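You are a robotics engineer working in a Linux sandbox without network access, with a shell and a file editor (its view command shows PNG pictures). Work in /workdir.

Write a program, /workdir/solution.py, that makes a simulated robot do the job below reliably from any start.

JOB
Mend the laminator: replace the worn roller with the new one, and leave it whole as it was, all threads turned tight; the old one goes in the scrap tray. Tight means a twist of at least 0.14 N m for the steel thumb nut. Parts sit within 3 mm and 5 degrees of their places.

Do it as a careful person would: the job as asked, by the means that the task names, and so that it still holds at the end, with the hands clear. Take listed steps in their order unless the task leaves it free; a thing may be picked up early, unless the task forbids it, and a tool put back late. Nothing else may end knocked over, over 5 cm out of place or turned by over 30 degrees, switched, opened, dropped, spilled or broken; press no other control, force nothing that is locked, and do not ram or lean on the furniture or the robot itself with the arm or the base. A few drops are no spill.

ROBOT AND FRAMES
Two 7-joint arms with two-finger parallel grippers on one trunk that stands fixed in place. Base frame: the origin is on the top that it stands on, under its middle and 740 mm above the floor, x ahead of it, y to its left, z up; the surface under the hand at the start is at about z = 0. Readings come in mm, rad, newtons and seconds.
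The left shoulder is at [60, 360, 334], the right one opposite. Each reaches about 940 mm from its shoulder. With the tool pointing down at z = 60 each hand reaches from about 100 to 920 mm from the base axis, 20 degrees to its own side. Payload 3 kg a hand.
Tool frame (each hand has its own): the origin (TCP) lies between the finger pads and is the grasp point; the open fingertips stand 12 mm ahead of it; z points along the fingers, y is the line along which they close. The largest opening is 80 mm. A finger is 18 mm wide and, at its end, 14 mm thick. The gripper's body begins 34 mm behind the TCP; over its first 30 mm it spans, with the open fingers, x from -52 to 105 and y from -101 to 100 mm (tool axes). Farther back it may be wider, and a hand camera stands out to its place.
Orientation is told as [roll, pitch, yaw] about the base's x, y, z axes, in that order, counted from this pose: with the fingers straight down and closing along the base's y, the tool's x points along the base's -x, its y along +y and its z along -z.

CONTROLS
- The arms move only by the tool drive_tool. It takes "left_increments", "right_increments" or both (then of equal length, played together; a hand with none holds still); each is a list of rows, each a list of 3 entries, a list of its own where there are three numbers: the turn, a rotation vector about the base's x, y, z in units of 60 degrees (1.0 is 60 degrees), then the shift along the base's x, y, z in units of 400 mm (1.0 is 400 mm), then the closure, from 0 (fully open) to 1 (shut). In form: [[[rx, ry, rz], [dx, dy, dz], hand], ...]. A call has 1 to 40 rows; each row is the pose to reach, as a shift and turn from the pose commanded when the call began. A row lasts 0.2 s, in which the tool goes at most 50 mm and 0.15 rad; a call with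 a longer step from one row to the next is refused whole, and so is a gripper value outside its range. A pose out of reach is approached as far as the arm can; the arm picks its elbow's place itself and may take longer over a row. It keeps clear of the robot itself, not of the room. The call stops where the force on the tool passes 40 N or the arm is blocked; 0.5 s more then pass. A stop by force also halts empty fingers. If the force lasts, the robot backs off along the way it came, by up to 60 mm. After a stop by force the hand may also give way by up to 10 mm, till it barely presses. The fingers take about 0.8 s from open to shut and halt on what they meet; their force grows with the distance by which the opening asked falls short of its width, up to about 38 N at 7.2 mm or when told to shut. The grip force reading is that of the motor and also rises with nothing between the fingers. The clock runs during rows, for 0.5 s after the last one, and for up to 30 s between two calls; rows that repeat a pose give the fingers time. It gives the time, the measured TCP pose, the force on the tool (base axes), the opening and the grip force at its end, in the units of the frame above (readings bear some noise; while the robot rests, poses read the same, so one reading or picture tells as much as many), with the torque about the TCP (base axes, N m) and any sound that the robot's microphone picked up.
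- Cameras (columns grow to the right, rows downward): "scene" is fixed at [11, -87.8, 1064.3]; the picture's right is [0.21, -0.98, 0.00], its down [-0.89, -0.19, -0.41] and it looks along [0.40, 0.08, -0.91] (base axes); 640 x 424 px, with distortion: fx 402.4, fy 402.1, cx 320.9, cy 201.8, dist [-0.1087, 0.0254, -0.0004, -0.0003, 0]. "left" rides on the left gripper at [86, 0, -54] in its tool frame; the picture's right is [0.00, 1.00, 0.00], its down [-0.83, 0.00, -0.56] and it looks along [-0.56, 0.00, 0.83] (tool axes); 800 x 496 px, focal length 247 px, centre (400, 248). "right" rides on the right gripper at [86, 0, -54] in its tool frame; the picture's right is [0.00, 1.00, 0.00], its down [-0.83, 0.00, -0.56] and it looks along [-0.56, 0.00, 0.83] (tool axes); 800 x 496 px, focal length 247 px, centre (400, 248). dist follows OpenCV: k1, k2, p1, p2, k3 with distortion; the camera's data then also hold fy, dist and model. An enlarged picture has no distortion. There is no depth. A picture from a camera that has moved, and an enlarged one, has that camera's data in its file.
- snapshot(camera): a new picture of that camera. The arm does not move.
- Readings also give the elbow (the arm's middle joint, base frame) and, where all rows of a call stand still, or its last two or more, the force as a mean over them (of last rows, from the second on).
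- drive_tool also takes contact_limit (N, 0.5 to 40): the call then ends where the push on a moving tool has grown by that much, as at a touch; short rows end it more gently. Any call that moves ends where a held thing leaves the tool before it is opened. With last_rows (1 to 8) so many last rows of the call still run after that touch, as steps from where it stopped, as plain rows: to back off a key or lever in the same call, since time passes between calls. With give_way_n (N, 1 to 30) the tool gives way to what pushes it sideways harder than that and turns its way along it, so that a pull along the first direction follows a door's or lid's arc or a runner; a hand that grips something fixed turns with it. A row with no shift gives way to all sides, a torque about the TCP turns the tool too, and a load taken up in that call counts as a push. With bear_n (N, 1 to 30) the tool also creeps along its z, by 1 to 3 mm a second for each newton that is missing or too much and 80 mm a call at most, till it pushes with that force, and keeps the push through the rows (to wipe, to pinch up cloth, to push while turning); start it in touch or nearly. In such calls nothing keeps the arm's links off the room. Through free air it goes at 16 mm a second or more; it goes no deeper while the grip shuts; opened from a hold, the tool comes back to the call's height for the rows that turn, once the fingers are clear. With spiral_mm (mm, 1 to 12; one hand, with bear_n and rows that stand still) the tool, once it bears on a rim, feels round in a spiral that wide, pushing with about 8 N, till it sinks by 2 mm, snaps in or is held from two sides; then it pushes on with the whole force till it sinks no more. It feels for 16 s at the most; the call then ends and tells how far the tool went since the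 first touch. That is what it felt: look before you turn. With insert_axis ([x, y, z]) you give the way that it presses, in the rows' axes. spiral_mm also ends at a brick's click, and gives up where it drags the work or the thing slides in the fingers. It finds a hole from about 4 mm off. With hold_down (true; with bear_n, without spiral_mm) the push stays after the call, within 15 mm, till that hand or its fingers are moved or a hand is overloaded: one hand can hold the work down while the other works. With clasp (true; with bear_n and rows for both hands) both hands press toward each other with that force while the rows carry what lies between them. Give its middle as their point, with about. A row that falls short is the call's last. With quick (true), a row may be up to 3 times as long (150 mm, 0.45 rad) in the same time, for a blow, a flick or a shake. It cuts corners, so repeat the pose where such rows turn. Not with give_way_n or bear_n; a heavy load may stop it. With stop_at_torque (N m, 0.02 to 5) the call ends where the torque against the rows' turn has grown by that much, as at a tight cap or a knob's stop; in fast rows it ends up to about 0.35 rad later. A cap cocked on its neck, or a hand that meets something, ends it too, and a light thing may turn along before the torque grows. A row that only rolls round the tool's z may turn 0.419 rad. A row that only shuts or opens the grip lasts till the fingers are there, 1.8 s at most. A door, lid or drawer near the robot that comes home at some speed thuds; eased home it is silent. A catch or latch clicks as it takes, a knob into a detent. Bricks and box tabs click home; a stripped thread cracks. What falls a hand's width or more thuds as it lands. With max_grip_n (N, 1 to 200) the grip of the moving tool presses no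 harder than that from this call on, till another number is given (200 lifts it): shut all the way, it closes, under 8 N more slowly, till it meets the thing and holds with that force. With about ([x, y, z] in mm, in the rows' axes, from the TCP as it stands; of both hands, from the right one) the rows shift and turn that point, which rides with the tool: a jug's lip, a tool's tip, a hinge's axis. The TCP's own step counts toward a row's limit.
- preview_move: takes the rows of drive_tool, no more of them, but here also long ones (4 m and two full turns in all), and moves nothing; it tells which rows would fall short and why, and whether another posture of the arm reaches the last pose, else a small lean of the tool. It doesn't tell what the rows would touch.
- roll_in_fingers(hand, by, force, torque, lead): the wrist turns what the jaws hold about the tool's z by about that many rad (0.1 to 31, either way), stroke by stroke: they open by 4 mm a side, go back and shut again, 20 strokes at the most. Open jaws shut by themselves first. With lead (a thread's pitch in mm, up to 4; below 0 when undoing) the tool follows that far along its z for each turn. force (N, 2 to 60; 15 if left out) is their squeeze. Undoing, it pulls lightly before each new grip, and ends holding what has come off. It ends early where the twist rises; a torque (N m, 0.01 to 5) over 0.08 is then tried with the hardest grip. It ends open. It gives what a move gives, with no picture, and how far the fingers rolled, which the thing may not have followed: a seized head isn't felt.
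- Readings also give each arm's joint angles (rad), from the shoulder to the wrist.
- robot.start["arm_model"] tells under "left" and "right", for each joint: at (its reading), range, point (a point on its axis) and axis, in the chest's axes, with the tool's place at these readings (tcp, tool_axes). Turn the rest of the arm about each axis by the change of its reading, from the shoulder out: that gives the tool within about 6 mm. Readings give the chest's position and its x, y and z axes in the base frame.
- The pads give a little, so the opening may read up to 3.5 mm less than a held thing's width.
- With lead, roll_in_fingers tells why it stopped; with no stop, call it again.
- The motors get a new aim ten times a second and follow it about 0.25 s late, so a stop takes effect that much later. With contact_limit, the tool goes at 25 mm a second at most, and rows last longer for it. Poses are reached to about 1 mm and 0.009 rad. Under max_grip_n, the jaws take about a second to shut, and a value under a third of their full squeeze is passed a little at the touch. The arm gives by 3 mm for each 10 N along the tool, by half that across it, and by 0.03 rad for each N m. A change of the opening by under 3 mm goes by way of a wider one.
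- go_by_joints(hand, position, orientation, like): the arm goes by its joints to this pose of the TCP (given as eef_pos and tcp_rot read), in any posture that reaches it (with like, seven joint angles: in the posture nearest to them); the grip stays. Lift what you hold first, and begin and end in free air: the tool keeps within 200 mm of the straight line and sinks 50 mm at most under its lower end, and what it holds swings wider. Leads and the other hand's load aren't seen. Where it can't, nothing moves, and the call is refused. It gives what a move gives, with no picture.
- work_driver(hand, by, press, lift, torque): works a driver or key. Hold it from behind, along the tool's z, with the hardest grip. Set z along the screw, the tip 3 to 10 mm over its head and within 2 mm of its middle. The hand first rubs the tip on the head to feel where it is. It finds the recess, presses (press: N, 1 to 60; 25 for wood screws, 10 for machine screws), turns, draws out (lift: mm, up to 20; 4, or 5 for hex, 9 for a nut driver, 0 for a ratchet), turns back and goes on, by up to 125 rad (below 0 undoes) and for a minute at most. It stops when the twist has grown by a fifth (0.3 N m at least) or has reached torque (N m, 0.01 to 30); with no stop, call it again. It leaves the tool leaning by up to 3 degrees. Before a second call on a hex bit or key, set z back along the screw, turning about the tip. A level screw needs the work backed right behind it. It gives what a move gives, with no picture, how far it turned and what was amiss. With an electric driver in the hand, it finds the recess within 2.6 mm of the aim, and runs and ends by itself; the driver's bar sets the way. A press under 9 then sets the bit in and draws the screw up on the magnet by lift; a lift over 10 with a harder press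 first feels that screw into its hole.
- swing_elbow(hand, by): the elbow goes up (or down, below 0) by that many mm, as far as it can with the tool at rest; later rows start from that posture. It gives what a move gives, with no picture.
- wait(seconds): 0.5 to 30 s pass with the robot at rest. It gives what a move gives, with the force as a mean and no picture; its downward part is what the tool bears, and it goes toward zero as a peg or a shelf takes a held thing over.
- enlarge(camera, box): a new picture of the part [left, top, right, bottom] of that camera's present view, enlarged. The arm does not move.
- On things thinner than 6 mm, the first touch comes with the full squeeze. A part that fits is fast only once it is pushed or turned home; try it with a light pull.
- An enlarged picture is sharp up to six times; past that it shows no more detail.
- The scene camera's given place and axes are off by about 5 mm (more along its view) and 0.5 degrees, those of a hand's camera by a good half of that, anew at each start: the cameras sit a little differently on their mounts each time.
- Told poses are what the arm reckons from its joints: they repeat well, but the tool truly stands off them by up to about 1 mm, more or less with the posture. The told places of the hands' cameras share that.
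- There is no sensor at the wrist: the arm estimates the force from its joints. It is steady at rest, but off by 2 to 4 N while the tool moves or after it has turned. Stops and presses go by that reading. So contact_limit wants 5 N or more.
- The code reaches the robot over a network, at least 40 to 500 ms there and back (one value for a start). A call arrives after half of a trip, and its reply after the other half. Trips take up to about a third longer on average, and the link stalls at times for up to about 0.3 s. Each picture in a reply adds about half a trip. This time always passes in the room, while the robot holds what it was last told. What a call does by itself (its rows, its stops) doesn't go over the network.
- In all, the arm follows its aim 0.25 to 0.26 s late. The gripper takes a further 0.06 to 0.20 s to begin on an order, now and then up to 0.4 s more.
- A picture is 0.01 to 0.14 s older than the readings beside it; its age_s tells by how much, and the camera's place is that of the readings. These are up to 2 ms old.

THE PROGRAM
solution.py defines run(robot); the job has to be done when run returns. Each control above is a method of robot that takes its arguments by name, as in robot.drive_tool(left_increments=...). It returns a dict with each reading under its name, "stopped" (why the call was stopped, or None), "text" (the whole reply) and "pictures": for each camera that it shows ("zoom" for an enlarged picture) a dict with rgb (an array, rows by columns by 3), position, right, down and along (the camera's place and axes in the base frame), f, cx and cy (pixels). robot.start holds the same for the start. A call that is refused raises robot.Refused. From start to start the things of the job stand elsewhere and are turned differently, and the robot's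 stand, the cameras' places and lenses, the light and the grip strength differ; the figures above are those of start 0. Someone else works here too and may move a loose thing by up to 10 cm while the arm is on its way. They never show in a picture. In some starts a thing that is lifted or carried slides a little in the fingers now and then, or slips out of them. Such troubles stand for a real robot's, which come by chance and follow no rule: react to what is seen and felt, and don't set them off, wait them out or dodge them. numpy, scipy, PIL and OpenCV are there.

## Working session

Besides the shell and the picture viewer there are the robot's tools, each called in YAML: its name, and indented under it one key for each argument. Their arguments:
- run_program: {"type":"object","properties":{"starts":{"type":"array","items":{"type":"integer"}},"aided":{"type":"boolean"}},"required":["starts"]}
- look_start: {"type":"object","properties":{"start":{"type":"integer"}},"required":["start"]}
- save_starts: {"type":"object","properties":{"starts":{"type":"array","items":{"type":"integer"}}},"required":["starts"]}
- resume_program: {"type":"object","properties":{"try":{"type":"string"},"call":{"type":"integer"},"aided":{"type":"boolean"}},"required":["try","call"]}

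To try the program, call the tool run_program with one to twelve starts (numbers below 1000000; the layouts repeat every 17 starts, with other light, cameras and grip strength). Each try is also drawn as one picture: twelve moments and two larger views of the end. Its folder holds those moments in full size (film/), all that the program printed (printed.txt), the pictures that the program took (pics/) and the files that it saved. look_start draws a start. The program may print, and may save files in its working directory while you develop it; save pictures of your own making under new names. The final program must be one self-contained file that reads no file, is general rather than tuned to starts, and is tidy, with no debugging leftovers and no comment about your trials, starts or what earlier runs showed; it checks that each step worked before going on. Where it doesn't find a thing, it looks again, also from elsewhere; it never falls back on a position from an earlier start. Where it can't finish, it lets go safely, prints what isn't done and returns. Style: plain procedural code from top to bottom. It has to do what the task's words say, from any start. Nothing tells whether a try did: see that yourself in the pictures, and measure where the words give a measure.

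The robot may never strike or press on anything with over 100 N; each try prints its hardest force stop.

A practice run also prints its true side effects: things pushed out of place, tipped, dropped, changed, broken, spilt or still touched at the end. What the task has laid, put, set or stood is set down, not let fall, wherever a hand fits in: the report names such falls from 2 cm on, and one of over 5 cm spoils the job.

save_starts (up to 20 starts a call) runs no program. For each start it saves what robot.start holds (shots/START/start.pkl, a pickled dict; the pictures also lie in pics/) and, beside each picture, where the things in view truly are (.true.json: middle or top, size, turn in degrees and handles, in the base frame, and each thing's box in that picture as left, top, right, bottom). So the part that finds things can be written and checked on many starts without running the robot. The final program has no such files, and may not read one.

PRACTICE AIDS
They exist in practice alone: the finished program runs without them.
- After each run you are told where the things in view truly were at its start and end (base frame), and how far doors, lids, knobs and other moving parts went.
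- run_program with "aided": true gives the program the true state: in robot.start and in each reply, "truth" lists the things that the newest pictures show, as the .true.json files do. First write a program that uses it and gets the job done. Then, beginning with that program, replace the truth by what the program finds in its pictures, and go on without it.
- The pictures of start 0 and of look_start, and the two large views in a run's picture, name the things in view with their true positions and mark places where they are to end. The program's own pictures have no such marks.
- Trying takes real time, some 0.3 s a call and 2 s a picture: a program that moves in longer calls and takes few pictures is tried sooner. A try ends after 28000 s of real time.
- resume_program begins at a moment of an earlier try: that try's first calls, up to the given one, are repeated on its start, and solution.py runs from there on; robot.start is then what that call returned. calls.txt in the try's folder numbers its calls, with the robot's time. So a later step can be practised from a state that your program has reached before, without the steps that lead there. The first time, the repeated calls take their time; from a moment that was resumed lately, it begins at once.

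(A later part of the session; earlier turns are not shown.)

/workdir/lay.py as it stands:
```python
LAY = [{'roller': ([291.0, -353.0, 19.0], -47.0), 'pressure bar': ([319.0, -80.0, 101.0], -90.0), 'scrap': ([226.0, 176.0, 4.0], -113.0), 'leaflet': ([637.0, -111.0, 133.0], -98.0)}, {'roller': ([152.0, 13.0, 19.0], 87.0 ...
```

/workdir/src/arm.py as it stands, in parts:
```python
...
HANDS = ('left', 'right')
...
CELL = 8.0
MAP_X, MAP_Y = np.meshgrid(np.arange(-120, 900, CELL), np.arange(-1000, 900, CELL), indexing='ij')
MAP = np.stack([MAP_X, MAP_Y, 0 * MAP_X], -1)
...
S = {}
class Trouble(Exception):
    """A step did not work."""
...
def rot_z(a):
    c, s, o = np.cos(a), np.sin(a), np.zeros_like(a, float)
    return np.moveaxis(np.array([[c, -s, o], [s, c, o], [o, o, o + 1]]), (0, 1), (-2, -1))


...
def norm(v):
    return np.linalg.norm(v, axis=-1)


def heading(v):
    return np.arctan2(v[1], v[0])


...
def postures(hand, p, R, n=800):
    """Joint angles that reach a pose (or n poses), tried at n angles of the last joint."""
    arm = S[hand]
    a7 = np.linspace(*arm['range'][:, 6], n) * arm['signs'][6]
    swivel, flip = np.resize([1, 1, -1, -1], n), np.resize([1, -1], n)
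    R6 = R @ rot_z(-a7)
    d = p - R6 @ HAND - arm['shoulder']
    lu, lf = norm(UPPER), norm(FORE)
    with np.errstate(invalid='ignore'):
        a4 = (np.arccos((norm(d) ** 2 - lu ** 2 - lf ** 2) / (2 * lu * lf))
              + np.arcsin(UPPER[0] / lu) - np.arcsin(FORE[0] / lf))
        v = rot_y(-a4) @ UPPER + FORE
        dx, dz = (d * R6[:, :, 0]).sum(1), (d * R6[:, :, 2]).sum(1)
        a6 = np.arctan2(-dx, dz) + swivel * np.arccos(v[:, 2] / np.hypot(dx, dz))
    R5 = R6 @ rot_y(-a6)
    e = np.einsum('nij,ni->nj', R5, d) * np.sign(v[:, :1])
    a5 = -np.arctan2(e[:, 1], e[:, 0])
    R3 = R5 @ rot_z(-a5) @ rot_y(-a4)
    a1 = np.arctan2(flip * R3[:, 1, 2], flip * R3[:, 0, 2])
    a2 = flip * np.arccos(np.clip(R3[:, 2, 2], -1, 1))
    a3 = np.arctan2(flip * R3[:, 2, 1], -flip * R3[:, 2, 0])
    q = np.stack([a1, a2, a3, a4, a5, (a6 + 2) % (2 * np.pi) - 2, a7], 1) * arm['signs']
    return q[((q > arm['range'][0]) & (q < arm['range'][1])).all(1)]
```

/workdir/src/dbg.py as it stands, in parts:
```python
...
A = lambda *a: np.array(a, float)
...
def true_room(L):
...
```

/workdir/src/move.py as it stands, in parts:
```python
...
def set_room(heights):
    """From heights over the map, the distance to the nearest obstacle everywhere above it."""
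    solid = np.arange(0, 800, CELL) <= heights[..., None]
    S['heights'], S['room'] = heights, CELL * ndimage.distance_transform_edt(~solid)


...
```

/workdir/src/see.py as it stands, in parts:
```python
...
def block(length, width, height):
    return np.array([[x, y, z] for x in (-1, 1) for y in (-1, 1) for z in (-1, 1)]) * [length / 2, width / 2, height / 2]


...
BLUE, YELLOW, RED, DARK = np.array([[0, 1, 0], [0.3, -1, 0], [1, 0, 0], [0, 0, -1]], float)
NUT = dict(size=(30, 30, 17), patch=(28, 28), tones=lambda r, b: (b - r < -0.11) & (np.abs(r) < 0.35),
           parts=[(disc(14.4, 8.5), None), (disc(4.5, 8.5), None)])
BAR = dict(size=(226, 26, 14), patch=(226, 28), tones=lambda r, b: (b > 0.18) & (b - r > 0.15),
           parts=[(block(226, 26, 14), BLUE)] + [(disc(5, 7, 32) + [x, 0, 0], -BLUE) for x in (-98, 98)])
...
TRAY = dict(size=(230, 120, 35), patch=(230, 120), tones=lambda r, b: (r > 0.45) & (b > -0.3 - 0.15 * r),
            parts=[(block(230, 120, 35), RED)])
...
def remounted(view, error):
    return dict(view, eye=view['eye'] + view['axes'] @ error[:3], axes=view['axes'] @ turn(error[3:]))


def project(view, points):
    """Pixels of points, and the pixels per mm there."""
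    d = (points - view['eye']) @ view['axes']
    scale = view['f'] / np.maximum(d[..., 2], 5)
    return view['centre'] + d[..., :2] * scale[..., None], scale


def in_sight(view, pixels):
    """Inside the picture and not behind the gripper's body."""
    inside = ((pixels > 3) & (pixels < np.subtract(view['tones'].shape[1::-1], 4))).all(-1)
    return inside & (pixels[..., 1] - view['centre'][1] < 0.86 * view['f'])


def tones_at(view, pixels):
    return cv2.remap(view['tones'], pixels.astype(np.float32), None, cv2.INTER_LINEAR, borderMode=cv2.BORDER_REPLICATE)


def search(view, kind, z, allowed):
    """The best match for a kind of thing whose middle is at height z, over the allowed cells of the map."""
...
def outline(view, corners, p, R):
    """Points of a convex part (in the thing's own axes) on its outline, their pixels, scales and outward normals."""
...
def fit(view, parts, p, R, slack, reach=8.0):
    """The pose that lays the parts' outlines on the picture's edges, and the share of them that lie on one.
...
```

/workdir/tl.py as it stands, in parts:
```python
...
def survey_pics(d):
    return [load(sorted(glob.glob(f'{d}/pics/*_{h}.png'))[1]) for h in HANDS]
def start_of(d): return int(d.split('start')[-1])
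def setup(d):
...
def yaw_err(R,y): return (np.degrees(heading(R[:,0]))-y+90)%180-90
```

```bash
cd /workdir && cat src/see.py src/dbg.py tl.py
```

```text
# ---------------------------------------------------------------- seeing

def disc(radius, z, n=48):
    a = np.linspace(0, 2 * np.pi, n, endpoint=False)
    return np.c_[radius * np.cos(a), radius * np.sin(a), np.full(n, z)]


def block(length, width, height):
    return np.array([[x, y, z] for x in (-1, 1) for y in (-1, 1) for z in (-1, 1)]) * [length / 2, width / 2, height / 2]


def roller_parts(tint):
    rubber = np.r_[disc(17, -60, 36), disc(17, 60, 36)][:, [2, 0, 1]]
    return [(rubber, tint)] + [(block(14, 38, 38) + [x, 0, 0], DARK) for x in (-75, 75)]


# A picture's tones are the logarithms of red / green, blue / green and brightness, less those of the bench.
# A kind of thing has a size, a patch of telling tones to search for, and convex parts (corners, the tint that
# is stronger inside than outside, or None for any edge) whose outlines give its exact pose.
BLUE, YELLOW, RED, DARK = np.array([[0, 1, 0], [0.3, -1, 0], [1, 0, 0], [0, 0, -1]], float)
NUT = dict(size=(30, 30, 17), patch=(28, 28), tones=lambda r, b: (b - r < -0.11) & (np.abs(r) < 0.35),
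           parts=[(disc(14.4, 8.5), None), (disc(4.5, 8.5), None)])
BAR = dict(size=(226, 26, 14), patch=(226, 28), tones=lambda r, b: (b > 0.18) & (b - r > 0.15),
           parts=[(block(226, 26, 14), BLUE)] + [(disc(5, 7, 32) + [x, 0, 0], -BLUE) for x in (-98, 98)])
ROLLER = dict(size=(164, 38, 38), patch=(122, 34), tones=lambda r, b: (r > 0.5) & (b < -0.3 - 0.3 * r),
              parts=roller_parts(YELLOW))
WORN = dict(size=(164, 38, 38), patch=(122, 34), tones=lambda r, b: (r > 0.2) & (r < 0.6) & (b < -0.2) & (b > -0.55),
            parts=roller_parts(YELLOW))
TRAY = dict(size=(230, 120, 35), patch=(230, 120), tones=lambda r, b: (r > 0.45) & (b > -0.3 - 0.15 * r),
            parts=[(block(230, 120, 35), RED)])


def as_view(picture, hand):
    """A hand camera's picture as tones, with the camera's corrected place and axes."""
    axes = np.array([picture[k] for k in ('right', 'down', 'along')], float).T
    light = np.log(cv2.GaussianBlur(picture['rgb'].astype(np.float32), (0, 0), 0.8) + 10)
    tones = light @ np.array([[1, 0, 1 / 3], [-1, -1, 1 / 3], [0, 1, 1 / 3]], np.float32) - S[hand]['bench tones']
    return remounted(dict(eye=np.array(picture['position'], float), axes=axes, f=picture['f'], tones=tones,
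                          centre=np.array([picture['cx'], picture['cy']], float)), S[hand]['mount'])


def remounted(view, error):
    return dict(view, eye=view['eye'] + view['axes'] @ error[:3], axes=view['axes'] @ turn(error[3:]))


def project(view, points):
    """Pixels of points, and the pixels per mm there."""
    d = (points - view['eye']) @ view['axes']
    scale = view['f'] / np.maximum(d[..., 2], 5)
    return view['centre'] + d[..., :2] * scale[..., None], scale


def in_sight(view, pixels):
    """Inside the picture and not behind the gripper's body."""
    inside = ((pixels > 3) & (pixels < np.subtract(view['tones'].shape[1::-1], 4))).all(-1)
    return inside & (pixels[..., 1] - view['centre'][1] < 0.86 * view['f'])


def tones_at(view, pixels):
    return cv2.remap(view['tones'], pixels.astype(np.float32), None, cv2.INTER_LINEAR, borderMode=cv2.BORDER_REPLICATE)


def search(view, kind, z, allowed):
    """The best match for a kind of thing whose middle is at height z, over the allowed cells of the map."""
    grain = CELL / 3
    x, y = np.meshgrid(*(np.arange(3 * n) * grain for n in MAP_X.shape), indexing='ij')
    points = MAP[0, 0] + np.stack([x - grain, y - grain, 0 * x + z], -1)
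    pixels = project(view, points + kind['size'][2] / 4 * UP)[0]
    tones = tones_at(view, pixels)
    match = (kind['tones'](tones[..., 0], tones[..., 1]) & in_sight(view, pixels)).astype(np.float32)
    allowed = np.kron(allowed, np.ones((3, 3), bool))
    half = np.array(kind['patch']) / 2
    side = np.arange(-int((half[0] + 40) / grain), int((half[0] + 40) / grain) + 1) * grain
    around = np.stack(np.meshgrid(side, side, indexing='ij'), -1)
    best = (-1.0, None, None)
    for yaw in np.radians(np.arange(0, 180, 4) if half[0] > half[1] else [0]):
        out = (np.abs(around @ rot_z(yaw)[:2, :2]) - half).max(-1)
        patch, border = out < 0, (out > 9) & (out < 20)
        score = cv2.filter2D(match, -1, patch / patch.sum() - border / border.sum(), borderType=cv2.BORDER_CONSTANT) * allowed
        if score.max() > best[0]:
            best = (score.max(), points[score > score.max() - 0.003], rot_z(yaw))
    score, spots, R = best
    return score, None if spots is None else spots[len(spots) // 2], R


def outline(view, corners, p, R):
    """Points of a convex part (in the thing's own axes) on its outline, their pixels, scales and outward normals."""
    pixels = project(view, p + corners @ R.T)[0]
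    ring = cv2.convexHull(pixels.astype(np.float32), returnPoints=False)[:, 0]
    points, normals = [], []
    for i, j in zip(ring, np.roll(ring, -1)):
        n = 1 + int(norm(corners[j] - corners[i]) / 2.5)
        normal = (pixels[j] - pixels[i])[::-1] * [1, -1]
        normal *= np.sign(normal @ (pixels[i] - pixels.mean(0))) / (norm(normal) + 1e-9)
        points.extend(np.linspace(corners[i], corners[j], 2 * n + 1)[1::2])
        normals.extend([normal] * n)
    pixels, scale = project(view, p + np.array(points) @ R.T)
    seen = in_sight(view, pixels)
    return np.array(points)[seen], pixels[seen], scale[seen], np.array(normals)[seen]


def contrast(view, pixels, across, tint):
    step = tones_at(view, pixels - across) - tones_at(view, pixels + across)
    return norm(step * [2, 2, 1]) if tint is None else step @ tint


def slide_into_place(view, parts, p, R, reach):
    """The level shift of up to reach mm that lays the outlines best on the picture's edges."""
    steps = np.linspace(-reach, reach, 25)
    shifts = np.stack(np.meshgrid(steps, steps, [0.0]), -1).reshape(-1, 3)
    score = -0.002 * norm(shifts)
    for corners, tint in parts:
        points, _, scale, normals = outline(view, corners, p, R)
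        if len(points):
            pixels = project(view, p + points @ R.T + shifts[:, None])[0]
            across = normals * np.maximum(1.2, scale * reach / 12)[:, None]
            score += np.clip(contrast(view, pixels, across, tint), 0, 0.25).sum(1) / np.sqrt(len(points))
    return p + shifts[score.argmax()]


def fit(view, parts, p, R, slack, reach=8.0):
    """The pose that lays the parts' outlines on the picture's edges, and the share of them that lie on one.

    slack is how far the pose may well be off, along (mm) and about (rad) the thing's own axes."""
    start, change = slide_into_place(view, parts, p, R, reach), np.zeros(6)
    for span in (4.0, 2.5, 1.5, 1.0, 0.7):
        found, count = [np.zeros((0, 8))], 0
        for corners, tint in parts:
            points, pixels, scale, normals = outline(view, corners, start + R @ change[:3], R @ turn(change[3:]))
            if len(points):
                t = np.linspace(-1, 1, 33)
                wide = np.maximum(span * scale, 2.5)[:, None] * normals
                across = normals * np.maximum(1.2, span * scale / 10)[:, None]
                edge = contrast(view, pixels[:, None] + t[:, None] * wide[:, None], across[:, None], tint)
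                k = (edge * (1 - 0.4 * t ** 2)).argmax(1)
                sharp = (edge.max(1) > 0.05 + np.median(edge, 1).clip(0) / 2) & (np.abs(t[k]) < 1)
                found.append(np.c_[points, pixels + t[k, None] * wide, normals, scale][sharp])
                count += len(points)
        points, edges, normals, scale = np.split(np.concatenate(found), [3, 5, 7], 1)
        if len(points) < 20:
            return p, R, 0.0

        def misses(c):
            pixels = project(view, start + R @ c[:3] + points @ (R @ turn(c[3:])).T)[0]
            return ((pixels - edges) * normals).sum(1) / np.maximum(0.2 * span * scale[:, 0], 0.6)

        change = least_squares(lambda c: np.r_[np.arcsinh(misses(c)), c / slack], change, x_scale=slack, max_nfev=15).x
    return start + R @ change[:3], R @ turn(change[3:]), (np.abs(misses(change)) < 3).sum() / count
np.set_printoptions(suppress=True, precision=2, linewidth=200)
def log(*a):
    with open('log.txt', 'a') as f: print(*a, file=f)
def short(r, skip='left_'):
    return '; '.join(l for l in r['text'].split('\n') if not l.startswith((skip, 'chest'))).replace('left_','').replace('right_','')
def tr(robot, names=('nut',), cam='scene'):
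    out = []
    for t in robot.snapshot(camera=cam).get('truth', []):
        if any(n in t['name'] for n in names): print('   T', t['name'], t.get('centre'), t['yaw'], t.get('tilt'), t.get('foot_top_z')); out.append(t)
    return out
def proj(c, P):
    d = np.asarray(P, float) - c['position']
    z = d @ c['along']
    return np.stack([c['cx'] + c['f'] * (d @ c['right']) / z, c['cy'] + c['f'] * (d @ c['down']) / z], -1)
def shot(robot, h, *zz):
    c = robot.snapshot(camera=h)['pictures'][h]
    for P, rad in zz:
        u = proj(c, P); r = rad * c['f'] / np.linalg.norm(np.array(P) - c['position'])
        box = [int(max(0, u[0] - r)), int(max(0, u[1] - r * .62)), int(min(c['rgb'].shape[1], u[0] + r)), int(min(c['rgb'].shape[0], u[1] + r * .62))]
        try: robot.enlarge(camera=h, box=box)
        except robot.Refused as e: print(e)
A = lambda *a: np.array(a, float)
rad = np.radians
def resume(robot):
    r = robot.wait(seconds=0.5); r['arm_model'] = M
    read_arms(r)
def true_room(L):
    mid = A(*L['pressure bar'][0]) * [1, 1, 0]
    def box(c, yaw, hx, hy):
        d = (MAP - A(*c) * [1, 1, 0]) @ rot_z(rad(yaw))
        return (np.abs(d[..., 0]) < hx) & (np.abs(d[..., 1]) < hy), d
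    H = np.zeros(MAP_X.shape)
    H[box(*L['scrap'], 118, 63)[0]] = 36
    H[box(mid, 90, 118, 40)[0]] = 90
    H[box(mid, 90, 116, 16)[0]] = 125
    m, d = box(*L['leaflet'], 214, 100)
    H[m] = np.minimum(270, 2.5 * (d[..., 1] + 100))[m]
    H[MAP_Y > mid[1] + 650] = 300
    H[(MAP_Y < mid[1] - 650) | (MAP_X > mid[0] + 464)] = 900
    set_room(H)
    return mid
ROLLER_LOAD = np.array([[x, 0, 3, 26.] for x in (-62, -30, 30, 62)])
import json,glob,pickle,time,sys,os
for f in ('arm','move','see','dbg'):
    if os.path.exists(f'src/{f}.py'): exec(open(f'src/{f}.py').read())
from lay import LAY
def load(f):
    c=json.load(open(f[:-4]+'.json')); c={k:(np.array(v) if isinstance(v,list) else v) for k,v in c.items()}
    c['rgb']=cv2.imread(f)[...,::-1].copy(); return c
def sample(c,P):
    u=proj(c,P).astype(np.float32)
    return cv2.remap(c['rgb'],u[...,0],u[...,1],cv2.INTER_LINEAR)
def survey_pics(d):
    return [load(sorted(glob.glob(f'{d}/pics/*_{h}.png'))[1]) for h in HANDS]
def start_of(d): return int(d.split('start')[-1])
def setup(d):
    read_arms(pickle.load(open(f'shots/{start_of(d)%17}/start.pkl','rb')))
    vs=[]
    for h,c in zip(HANDS,survey_pics(d)):
        S[h]['bench tones']=np.zeros(3,np.float32); v=as_view(c,h)
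        near=MAP[(MAP_X[:,0]>150)&(MAP_X[:,0]<450)][:,np.abs(MAP_Y[0])<450]
        S[h]['bench tones']=np.median(tones_at(v,project(v,near)[0]),(0,1)).astype(np.float32)
        vs.append(as_view(c,h))
    return vs
def draw(c,v,parts,p,R,im=None):
    im=c['rgb'][...,::-1].copy() if im is None else im
    for k,t in parts:
        for u in outline(v,k,p,R)[1]: cv2.circle(im,tuple(int(round(a*16)) for a in u),14,(0,255,0),-1,cv2.LINE_AA,4)
    return im
def yaw_err(R,y): return (np.degrees(heading(R[:,0]))-y+90)%180-90
```

```bash
cd /workdir && cat t3.py lay.py mont.py m0.py | cut -c1-220; sed -n '/^def run/,$p' solution.py; ls runs/022_start17 runs/022_start17/pics; cat shots/0/pics/000_scene.true.json | head -120
```

```text
exec(open('tl.py').read())
FLAT=A(20,20,1,.003,.003,.2)
for d in sorted(glob.glob('runs/022_*')+glob.glob('runs/012_*')):
    L=LAY[start_of(d)%17]; t=time.time()
    for h,v in zip(HANDS,setup(d)):
        o=''
        for k,n,z in ((BAR,'pressure bar',101),(ROLLER,'roller',19),(TRAY,'scrap',17.5)):
            s,p,R=search(v,k,z,MAP_X>50); e=(p-L[n][0])[:2]
            p2,R2,su=fit(v,k['parts'],p,R,FLAT)
            o+=' | %.2f %3.0f %3.0f %2.0f > %.2f %3.0f %3.0f %4.1f'%(s,*e,yaw_err(R,L[n][1]),su,*(p2-L[n][0])[:2],yaw_err(R2,L[n][1]))
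        o+=' | worn %.2f nut %.2f'%(search(v,WORN,19,MAP_X>50)[0],search(v,NUT,8.5,MAP_X>50)[0])
        print(d[-2:],h[0],S[h]['bench tones'][:2],o)
print(time.time()-t)
LAY = [{'roller': ([291.0, -353.0, 19.0], -47.0), 'pressure bar': ([319.0, -80.0, 101.0], -90.0), 'scrap': ([226.0, 176.0, 4.0], -113.0), 'leaflet': ([637.0, -111.0, 133.0], -98.0)}, {'roller': ([152.0, 13.0, 19.0], 87.0
import sys,cv2,numpy as np,glob
# usage: mont.py out cols scale rot files...
out,cols,scale,rot=sys.argv[1],int(sys.argv[2]),float(sys.argv[3]),int(sys.argv[4])
ims=[]
for f in sys.argv[5:]:
    im=cv2.imread(f)
    if rot: im=im[::-1,::-1].copy()
    im=cv2.resize(im,None,fx=scale,fy=scale,interpolation=cv2.INTER_AREA if scale<1 else cv2.INTER_CUBIC)
    cv2.putText(im,'/'.join(f.split('/')[-3:])[-32:],(4,14),0,0.45,(0,255,255),1)
    ims.append(im)
H=max(i.shape[0] for i in ims);W=max(i.shape[1] for i in ims)
rows=(len(ims)+cols-1)//cols
M=np.zeros((rows*H,cols*W,3),np.uint8)
for k,i in enumerate(ims): M[k//cols*H:k//cols*H+i.shape[0],k%cols*W:k%cols*W+i.shape[1]]=i
cv2.imwrite(out,M)
M = {'left': {'at': [0.27541, 0.33196, 0.1302, 1.43204, -0.04241, 1.38108, 0.40736], 'range': [[-2.86234, 2.86234], [-1.72788, 1.72788], [-2.86234, 2.86234], [0.10472, 3.03687], [-2.86234, 2.86234], [-0.57596, 3.12414], 
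def run(robot):
    read_arms(robot.start)
    T = {t['name']: (t.get('centre', t.get('top')), t['yaw']) for t in robot.start['truth']}
    H = np.where(MAP_X > 300, 270., 130.)
    H[(MAP_X > 780) | (np.abs(MAP_Y) > 660)] = 900
    set_room(H)
    park = {h: [(A(400, np.sign(S[h]['shoulder'][1]) * 330, 520), tool_axes(0, .55), None, 0)] for h in HANDS}
    for h in sorted(HANDS, key=lambda h: -abs(S[h]['p'][1])):
        glide(robot, h, S[h]['p'] + [0, 0, 40], step=40)
        travel(robot, h, park[h])
    for c in ('left', 'right', 'scene'):
        T.update({t['name']: (t.get('centre', t.get('top')), t['yaw']) for t in robot.snapshot(camera=c)['truth']})
    mid = true_room(T)
    for h in HANDS:
        away = (mid - S[h]['shoulder']) * [1, 1, 0]
        at = mid + [0, 0, 215] + away * max(0, 360 / norm(away) - 1)
        todo = [0, 90, 180, 270]
        while todo:
            k = travel(robot, h, [(at, tool_axes(rad(y + 45)), None, 0) for y in todo]); todo.pop(k)
            shot(robot, h, (mid + [0, 98, 120], 42), (mid + [0, -98, 120], 42))
        if h == 'left': travel(robot, h, park[h])
    p, yaw = A(*T['roller'][0]), T['roller'][1]
    goals = [(p + [0, 0, 70], tool_axes(rad(yaw + f), .14), p + [0, 0, 3], 0) for f in (0, 180)]
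    R = goals[travel(robot, h, goals)][1]
    t = [t for t in robot.snapshot(camera=h)['truth'] if t['name'] == 'roller'][0]
    if norm(t['centre'] - p) > 3: print('MOVED', t); return
    jaws(robot, h, 56); glide(robot, h, p + [0, 0, 3], R, step=10, contact_limit=12)
    robot.snapshot(camera=h); tr(robot, ('roller',), h)
    jaws(robot, h, 0); glide(robot, h, p + [0, 0, 70], R); tr(robot, ('roller',), h)
    S[h]['load'] = ROLLER_LOAD
    goals = [(mid + [0, 0, 170], tool_axes(rad(f), .14), mid + [0, 0, 78], 0) for f in (90, -90)]
    travel(robot, h, goals); tr(robot, ('roller',), h)
runs/022_start17:
calls.txt
film
film.png
pics
printed.txt
solution.py

runs/022_start17/pics:
000_left.json
000_left.png
000_right.json
000_right.png
000_scene.json
000_scene.png
008_left.json
008_left.png
009_right.json
009_right.png
010_scene.json
010_scene.png
015_left.json
015_left.png
016_zoom.json
016_zoom.png
017_zoom.json
017_zoom.png
021_left.json
021_left.png
022_zoom.json
022_zoom.png
023_zoom.json
023_zoom.png
027_left.json
027_left.png
028_zoom.json
028_zoom.png
029_zoom.json
029_zoom.png
035_left.json
035_left.png
036_zoom.json
036_zoom.png
038_zoom.json
038_zoom.png
046_right.json
046_right.png
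048_zoom.json
048_zoom.png
049_zoom.json
049_zoom.png
052_right.json
052_right.png
054_zoom.json
054_zoom.png
055_zoom.json
055_zoom.png
058_right.json
058_right.png
060_zoom.json
060_zoom.png
061_zoom.json
061_zoom.png
067_right.json
067_right.png
068_zoom.json
068_zoom.png
070_zoom.json
070_zoom.png
079_right.json
079_right.png
082_right.json
082_right.png
084_right.json
084_right.png
087_right.json
087_right.png
098_right.json
098_right.png
{"time_s": 0.0, "things": [{"name": "roller", "centre": [291.0, -353.0, 19.0], "size": [164.0, 38.0, 38.0], "yaw": -47.0, "tilt": 0, "foot_top_z": [0.0, 38.0], "box": [412, 263, 473, 310]}, {"name": "pressure bar", "centre": [319.0, -80.0, 101.0], "size": [226.0, 26.0, 14.0], "yaw": -90.0, "tilt": 0, "foot_top_z": [94.0, 108.0], "box": [298, 235, 389, 262]}, {"name": "steel thumb nut", "centre": [319.0, 18.0, 117.0], "size": [30.0, 30.0, 17.0], "yaw": -90.0, "tilt": 0, "foot_top_z": [108.0, 125.0], "box": [299, 231, 312, 244]}, {"name": "steel thumb nut", "centre": [319.0, -178.0, 117.0], "size": [30.0, 30.0, 17.0], "yaw": -90.0, "tilt": 0, "foot_top_z": [108.0, 125.0], "box": [377, 246, 390, 260]}, {"name": "worn roller", "centre": [319.0, -80.0, 75.0], "size": [164.0, 38.0, 38.0], "yaw": -90.0, "tilt": 0, "foot_top_z": [56.0, 94.0], "box": [311, 235, 375, 265]}, {"name": "scrap", "top": [226.0, 176.0, 4.0], "size": [224.0, 114.0], "yaw": -113.0}, {"name": "leaflet", "centre": [637.0, -111.0, 133.0], "size": [420.0, 193.0, 265.0], "yaw": -98.0, "tilt": 0, "foot_top_z": [0.0, 265.0], "box": [296, 69, 470, 209]}]}
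```

```bash
cd /workdir && python3 -c "
from lay import LAY
for i,L in enumerate(LAY): print(i,{k:([int(a) for a in v[0][:2]],v[1]) for k,v in L.items()})
"; python3 mont.py v/a.png 2 1 0 runs/022_start17/pics/008_left.png runs/022_start17/pics/009_right.png runs/022_start17/pics/015_left.png runs/022_start17/pics/046_right.png; nproc; cat runs/022_start17/pics/016_zoom.json
```

```text
0 {'roller': ([291, -353], -47.0), 'pressure bar': ([319, -80], -90.0), 'scrap': ([226, 176], -113.0), 'leaflet': ([637, -111], -98.0)}
1 {'roller': ([152, 13], 87.0), 'pressure bar': ([319, 70], -90.0), 'scrap': ([233, 291], -119.0), 'leaflet': ([608, 91], -107.0)}
2 {'roller': ([162, -67], 85.0), 'pressure bar': ([319, -30], -90.0), 'scrap': ([249, 176], 16.0), 'leaflet': ([549, 42], -90.0)}
3 {'roller': ([305, -397], 162.0), 'pressure bar': ([319, -130], -90.0), 'scrap': ([198, 149], -56.0), 'leaflet': ([607, -126], -108.0)}
4 {'roller': ([113, -184], -59.0), 'pressure bar': ([269, -180], -90.0), 'scrap': ([159, 122], -91.0), 'leaflet': ([479, -152], -76.0)}
5 {'roller': ([324, -496], 79.0), 'pressure bar': ([319, -130], -90.0), 'scrap': ([228, 185], -123.0), 'leaflet': ([557, -131], -94.0)}
6 {'roller': ([449, -271], -38.0), 'pressure bar': ([319, 20], -90.0), 'scrap': ([314, 338], -81.0), 'leaflet': ([583, 58], -107.0)}
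7 {'roller': ([434, -286], 51.0), 'pressure bar': ([319, -30], -90.0), 'scrap': ([261, 275], -78.0), 'leaflet': ([526, 80], -100.0)}
8 {'roller': ([422, -224], -130.0), 'pressure bar': ([319, 70], -90.0), 'scrap': ([261, 347], -93.0), 'leaflet': ([524, 178], -98.0)}
9 {'roller': ([228, -471], 140.0), 'pressure bar': ([319, -230], -90.0), 'scrap': ([240, 42], -79.0), 'leaflet': ([633, -337], -91.0)}
10 {'roller': ([295, -401], -83.0), 'pressure bar': ([319, -130], -90.0), 'scrap': ([403, 151], -90.0), 'leaflet': ([588, -259], -78.0)}
11 {'roller': ([197, -73], 106.0), 'pressure bar': ([319, -130], -90.0), 'scrap': ([250, 155], -54.0), 'leaflet': ([620, -61], -97.0)}
12 {'roller': ([212, -525], 18.0), 'pressure bar': ([319, -230], -90.0), 'scrap': ([213, -13], -124.0), 'leaflet': ([602, -276], -73.0)}
13 {'roller': ([382, -363], -20.0), 'pressure bar': ([319, -130], -90.0), 'scrap': ([219, 150], -91.0), 'leaflet': ([537, -66], -75.0)}
14 {'roller': ([298, -491], 135.0), 'pressure bar': ([319, -130], -90.0), 'scrap': ([184, 143], -105.0), 'leaflet': ([536, -130], -75.0)}
15 {'roller': ([341, -396], -58.0), 'pressure bar': ([319, -30], -90.0), 'scrap': ([268, 236], -73.0), 'leaflet': ([551, 10], -105.0)}
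16 {'roller': ([340, -419], -50.0), 'pressure bar': ([319, -130], -90.0), 'scrap': ([175, 128], -75.0), 'leaflet': ([623, -182], -94.0)}
2
{"position": [257.6, -19.2, 268.7], "right": [0.7057, 0.7085, 0.0005], "down": [0.5851, -0.5832, 0.5635], "along": [0.3996, -0.3973, -0.8261], "f": 1569.7, "cx": -419.0, "cy": 1073.4, "age_s": 0.035}
```

View /workdir/v/a.png

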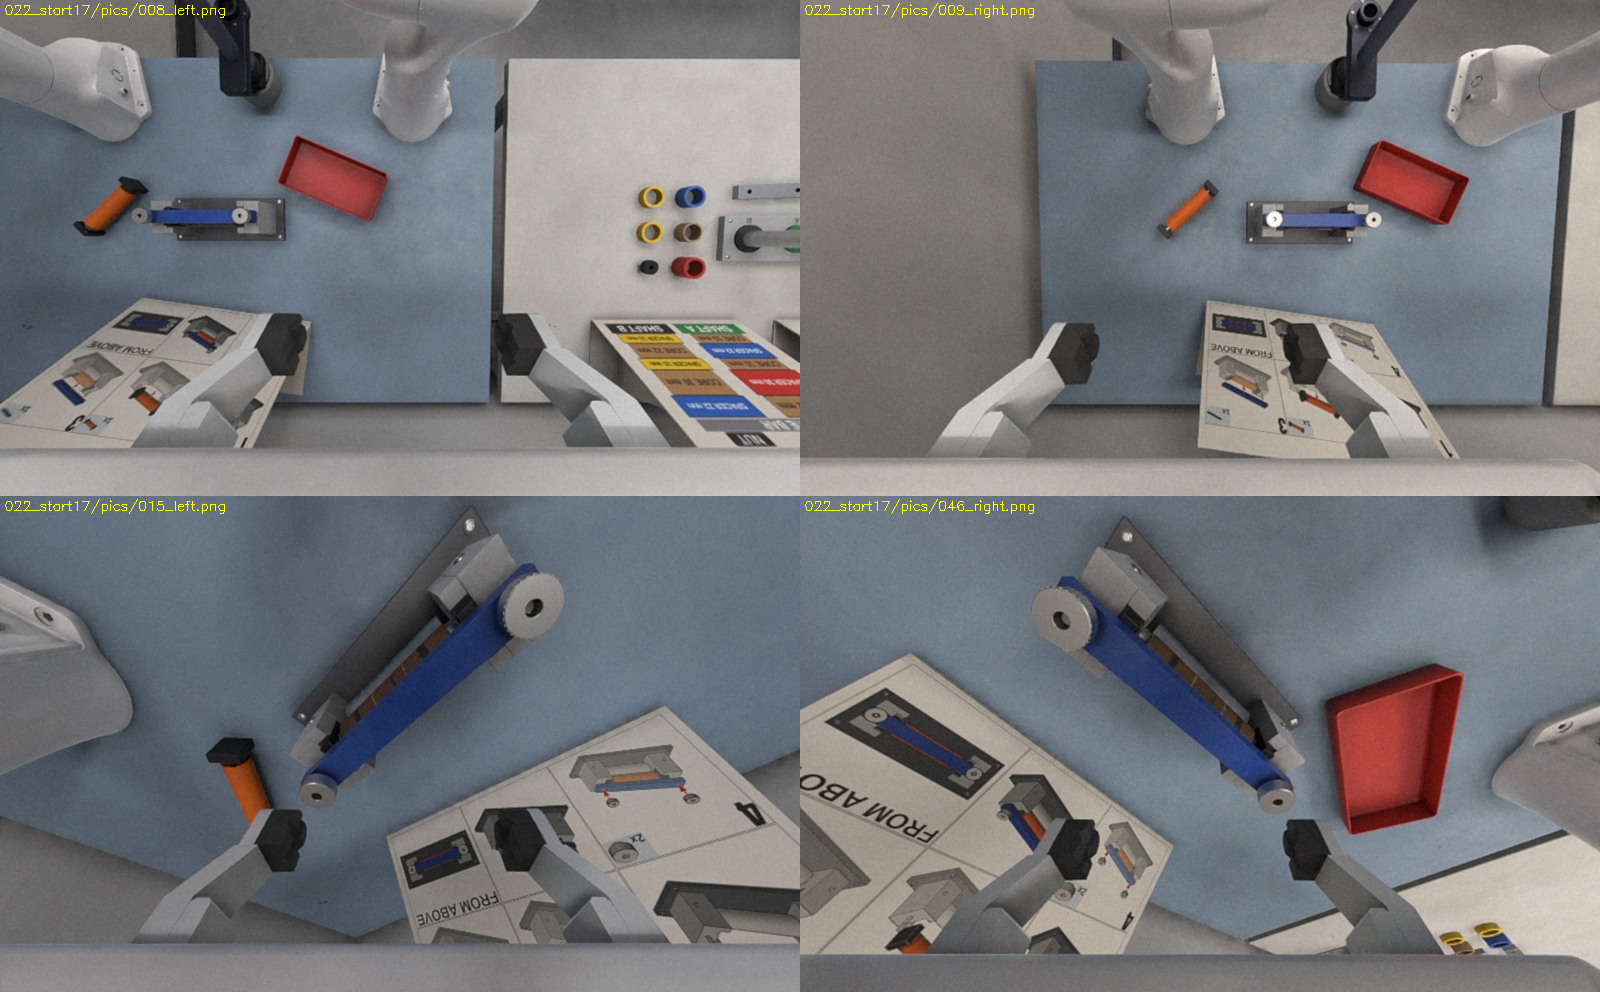

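```bash
cd /workdir && python3 - <<'EOF'
import re
s=open('src/see.py').read()
s=s.replace('''ROLLER = dict(size''','''MACHINE = dict(BAR, patch=(160, 28), parts=[(block(226, 26, 14), BLUE)] + [
    (corners + [x, 0, 15.5], tint) for corners, tint in NUT['parts'] for x in (-98, 98)])
ROLLER = dict(size''')
s=s.replace('''    return remounted(dict(eye=np.array(picture['position'], float), axes=axes, f=picture['f'], tones=tones,
                          centre=np.array([picture['cx'], picture['cy']], float)), S[hand]['mount'])
''','''    view = remounted(dict(eye=np.array(picture['position'], float), axes=axes, f=picture['f'], tones=tones,
                          centre=np.array([picture['cx'], picture['cy']], float)), arm['mount'])
    view['open'] = np.zeros(tones.shape[:2], np.uint8)
    view['open'][3:int(picture['cy'] + 0.78 * picture['f']), 3:-3] = 1
    for side in (-1, 1):
        finger = arm['p'] + (FINGER + [0, arm['width'] / 2, 0]) * [1, side, 1] @ arm['R'].T
        cv2.fillConvexPoly(view['open'], cv2.convexHull(project(view, finger)[0].round().astype(np.int32)), 0)
    return view
''')
s=s.replace('''    axes = np.array([picture[k] for k in''','''    arm = S[hand]
    axes = np.array([picture[k] for k in''').replace("- S[hand]['bench tones']","- arm['bench tones']")
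s=s.replace('''    """Inside the picture and not behind the gripper's body."""
    inside = ((pixels > 3) & (pixels < np.subtract(view['tones'].shape[1::-1], 4))).all(-1)
    return inside & (pixels[..., 1] - view['centre'][1] < 0.86 * view['f'])
''','''    """Inside the picture and not behind the gripper."""
    return ndimage.map_coordinates(view['open'], [pixels[..., 1], pixels[..., 0]], order=0) > 0
''')
s=s.replace('''

def as_view''','''FINGER = np.array([[x, y, z] for x in (-12, 12) for y, z in ((-1.5, 14), (16, 14), (-1.5, -12), (38, -34), (4, -34))])


def as_view''')
open('src/see.py','w').write(s)
s=open('tl.py').read()
s=s.replace('''        S[h]['bench tones']=np.zeros(3,np.float32); v=as_view(c,h)''','''        S[h]['bench tones']=np.zeros(3,np.float32); v=view_of(c,h)''').replace("vs.append(as_view(c,h))","vs.append(view_of(c,h))")
s+='''
CAM_AX=np.array([[0,1,0],[-0.8277,0,-0.5612],[-0.5612,0,0.8277]]).T
def view_of(c,h,w=80):
    R=np.array([c['right'],c['down'],c['along']]).T@np.linalg.inv(CAM_AX)
    S[h].update(R=R,p=c['position']-R@[86,0,-54],width=w)
    return as_view(c,h)
def show(c,v,things=(),sc=1):
    im=c['rgb'][...,::-1].copy()
    cs,_=cv2.findContours(v['open'],cv2.RETR_LIST,cv2.CHAIN_APPROX_NONE); cv2.drawContours(im,cs,-1,(0,0,255),1)
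    im=cv2.resize(im,None,fx=sc,fy=sc,interpolation=cv2.INTER_CUBIC)
    for parts,p,R in things:
        for k,t in parts:
            for u in outline(v,k,p,R)[1]: cv2.circle(im,tuple(int(round(((a+.5)*sc-.5)*16)) for a in u),14,(0,255,0),-1,cv2.LINE_AA,4)
    return im
'''
open('tl.py','w').write(s)
EOF
cat start0/pics/000_left.json; cat > t3.py <<'EOF'
exec(open('tl.py').read())
FLAT=A(20,20,.2,.003,.003,.2)
ims=[]
for d in sorted(glob.glob('runs/022_*')+glob.glob('runs/012_*')):
    L=LAY[start_of(d)%17]; t=time.time(); o=''
    for h,v,c in zip(HANDS,setup(d),survey_pics(d)):
        k,n,z=MACHINE,'pressure bar',101
        s,p,R=search(v,k,z,MAP_X>50); e=(p-L[n][0])[:2]
        p2,R2,su=fit(v,k['parts'],p,R,FLAT,24)
        o+=' | %.2f %3.0f %3.0f %2.0f > %.2f %3.0f %3.0f %4.1f'%(s,*e,yaw_err(R,L[n][1]),su,*(p2-L[n][0])[:2],yaw_err(R2,L[n][1]))
        ims.append(show(c,v,[(k['parts'],p2,R2)]))
    print(d[-2:],o,'%.1f'%(time.time()-t))
cv2.imwrite('v/a.png',np.vstack([np.hstack(ims[:2]),np.hstack(ims[4:6])]))
EOF
python3 t3.py
```

```text
{"position": [587.2, 113.8, 461.0], "right": [-0.0015, 1.0, 0.0002], "down": [0.8276, 0.0012, 0.5613], "along": [0.5613, 0.0011, -0.8276], "f": 247.2, "cx": 400.0, "cy": 248.0, "age_s": 0.047}t0  | 0.97  -4  -5  2 > 0.88  -4   7  0.0 | 0.97   4   8 -2 > 0.85   3  -1 -0.4 1.9
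t2  | 0.97  -2 -15 -2 > 0.88  -0  -4 -0.4 | 0.95  -2  11  2 > 0.87   0  -0  0.2 1.8
t4  | 0.97  -5 -12  2 > 0.88  -5   2 -0.2 | 0.94   0  -1  2 > 0.84   1  -6 -0.1 1.8
t8  | 0.97  -2  -3  2 > 0.88  -1   3  0.1 | 0.97   1  15 -2 > 0.87   2   2  0.0 1.8
17  | 0.97  -7 -13  2 > 0.89  -6  -2 -0.2 | 0.93   1   5  2 > 0.87   1  -6 -0.2 1.8
18  | 0.96   1  -9 -2 > 0.88   1  -2 -0.3 | 0.97  -2  18  2 > 0.88  -0   4  0.2 1.6
19  | 0.97  -2 -13 -2 > 0.88  -2  -3 -0.1 | 0.97  -4   9  2 > 0.88  -4  -1 -0.0 1.7
20  | 0.96   1 -11  2 > 0.88   0   2 -0.1 | 0.93  -4  18  2 > 0.82  -3   7  0.3 1.7
21  | 0.97   3 -12  2 > 0.89   4   3  0.1 | 0.94  -5   4  2 > 0.83  -4  -4 -0.3 1.7
22  | 0.96  -4 -17  2 > 0.88  -4  -2 -0.3 | 0.92  -2   7  2 > 0.87  -1  -1 -0.3 1.4
23  | 0.97  -4 -20  2 > 0.88  -3 -11  0.0 | 0.97  -2  15  2 > 0.87  -1   4 -0.0 1.4
24  | 0.97  -2 -10  2 > 0.88  -1  -2 -0.1 | 0.98  -4  11  2 > 0.87  -5   2  0.2 1.2
25  | 0.95  -2  -3 -2 > 0.84  -1   4 -0.5 | 0.98   1  13  2 > 0.87   2  -1  0.4 1.2
```

View /workdir/v/a.png

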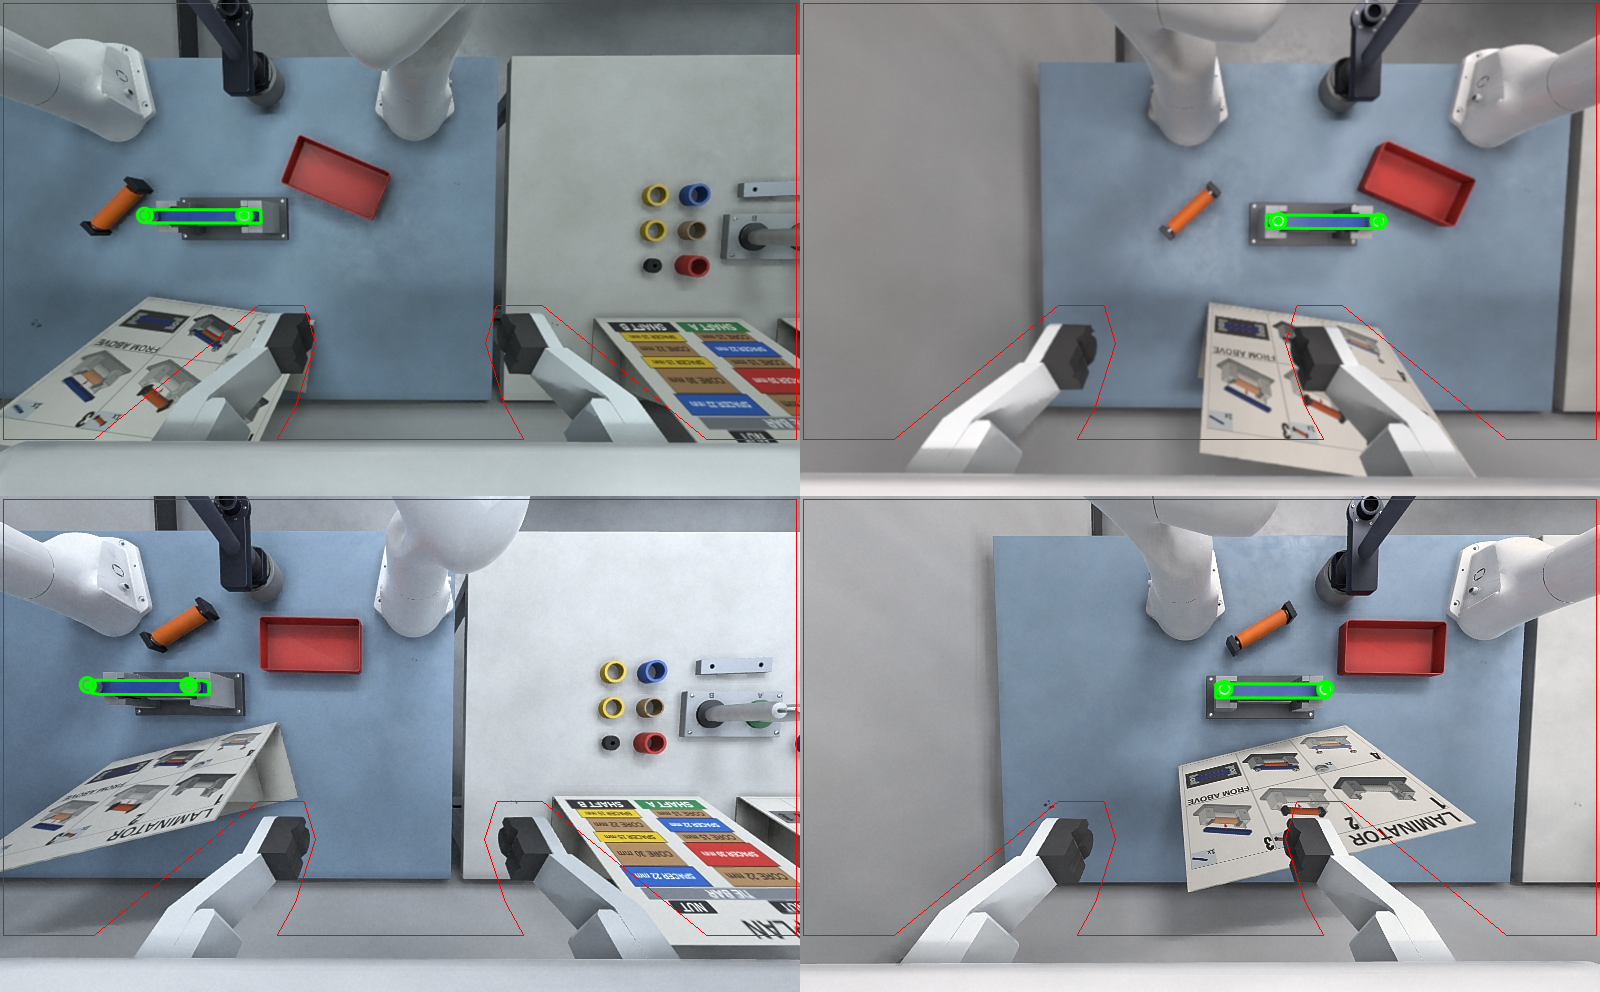

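```bash
cd /workdir && cat > src/survey.py <<'EOF'


# ---------------------------------------------------------------- getting to know the bench

def gap_to(thing, points):
    """Level distance from points to the ground that a thing covers."""
    out = np.abs((points - thing['p']) @ rot_z(heading(thing['R'][:, 0])))[..., :2] - np.divide(thing['kind']['size'][:2], 2)
    return norm(np.maximum(out, 0))


def map_bench(views):
    """Mark the bare bench, and give heights to the laminator, the leaflet and what lies beyond the bench's edges."""
    bare = np.zeros(MAP_X.shape, bool)
    for view in views:
        pixels = project(view, MAP)[0]
        r, b = np.moveaxis(tones_at(view, pixels)[..., :2], -1, 0)
        bare |= in_sight(view, pixels) & (np.abs(b - r) < 0.11) & (np.abs(r) < 0.15)
    patches, count = ndimage.label(ndimage.binary_opening(ndimage.binary_closing(bare), iterations=2))
    bare = patches == 1 + np.bincount(patches.ravel(), minlength=count + 2)[1:].argmax()
    if bare.sum() * CELL ** 2 < 2e5:
        raise Trouble('the bench is not in sight')
    back, right, left = np.percentile(MAP_X[bare], 99.5), *np.percentile(MAP_Y[bare], [0.3, 99.7])
    S['bare'], S['bench'] = bare, (MAP_X < back) & (MAP_Y > right) & (MAP_Y < left)
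    frame = S['frame']
    heights = np.where(gap_to(frame, MAP) < 1, 90.0, 32.0)
    heights[gap_to(dict(frame, kind=BAR), MAP) < 4] = 125
    tall = S['bench'] & ~bare & (MAP_X > frame['p'][0] + 55) & (gap_to(S['tray'], MAP) > 25) & (gap_to(S['new'], MAP) > 25)
    patches, count = ndimage.label(ndimage.binary_opening(tall, iterations=3))
    if count:
        leaflet = patches == 1 + np.bincount(patches.ravel())[1:].argmax()
        depths = [MAP @ rot_z(yaw)[:, 0] for yaw in np.radians(np.arange(-40, 41))]
        depth = max((d - d[leaflet].min() for d in depths), key=lambda d: (d[leaflet] < 16).sum())
        leaflet = ndimage.binary_dilation(leaflet, iterations=2)
        heights[leaflet] = np.clip(2.5 * (depth[leaflet] + 8), 32, 275)
    heights[MAP_Y > left] = 300
    heights[(MAP_X > back) | (MAP_Y < right)] = 900
    set_room(heights)


def fit_mount(views, nuts):
    """The camera's error on its mount and the laminator's pose, from the nuts' pixels in several views."""
    p, R = S['frame']['p'], S['frame']['R']

    def misses(c):
        tops = p + [c[6], c[7], 0] + NUT_TOPS @ (R @ rot_z(c[8])).T
        off = np.array([project(remounted(view, c[:6]), tops)[0] for view in views]) - nuts
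        return np.r_[np.arcsinh(np.nan_to_num(off).ravel() / 0.5), c / scale]

    scale = np.array([3, 3, 3, 0.005, 0.005, 0.005, 20, 20, 0.05])
    best = least_squares(misses, np.zeros(9), x_scale=scale)
    return best.x[:6], p + [best.x[6], best.x[7], 0], R @ rot_z(best.x[8]), 0.5 * np.sinh(np.abs(best.fun[:-9]))
EOF
python3 - <<'EOF'
s=open('/workdir/src/see.py').read()
s=s.replace("MACHINE = dict(BAR, patch","MACHINE = dict(BAR, size=(236, 76, 14), patch")
s=s.replace("FINGER = np","NUT_TOPS = np.array([[98, 0, 24], [-98, 0, 24]], float)\nFINGER = np")
open('/workdir/src/see.py','w').write(s)
s=open('/workdir/tl.py').read()
s=s.replace("('arm','move','see','dbg')","('arm','move','see','survey','dbg')")
open('/workdir/tl.py','w').write(s)
EOF
cat > t4.py <<'EOF'
exec(open('tl.py').read())
FLAT=A(20,20,.2,.003,.003,.2)
ims=[]
for d in sorted(glob.glob('runs/022_*')+glob.glob('runs/012_*')):
    L=LAY[start_of(d)%17]; t=time.time(); o=''
    vs=setup(d)
    for key,k,z in (('frame',MACHINE,101),('new',ROLLER,19),('tray',TRAY,17.5)):
        (s,p,R),v=max(((search(v,k,z,MAP_X>50),v) for v in vs),key=lambda a:a[0][0])
        p,R,su=fit(v,k['parts'],p,R,FLAT,24); S[key]=dict(kind=k,p=p,R=R)
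    true_room(L); Ht=S['heights']
    map_bench(vs); H=S['heights']
    im=np.stack([np.clip(H,0,300)*.85,np.clip(H,0,300)*.85*(1-0*S['bare'])+60*S['bare'],np.clip(H,0,300)*.85],-1).clip(0,255).astype(np.uint8)
    im[Ht>H+10]=(0,0,255)
    ims.append(cv2.resize(im[::-1,::-1],None,fx=2,fy=2,interpolation=0))
while len(ims)%3: ims.append(ims[0]*0)
cv2.imwrite('v/a.png',np.vstack([np.hstack(ims[i:i+3]) for i in range(0,len(ims),3)]))
EOF
python3 t4.py
```

```text
(no output)
```

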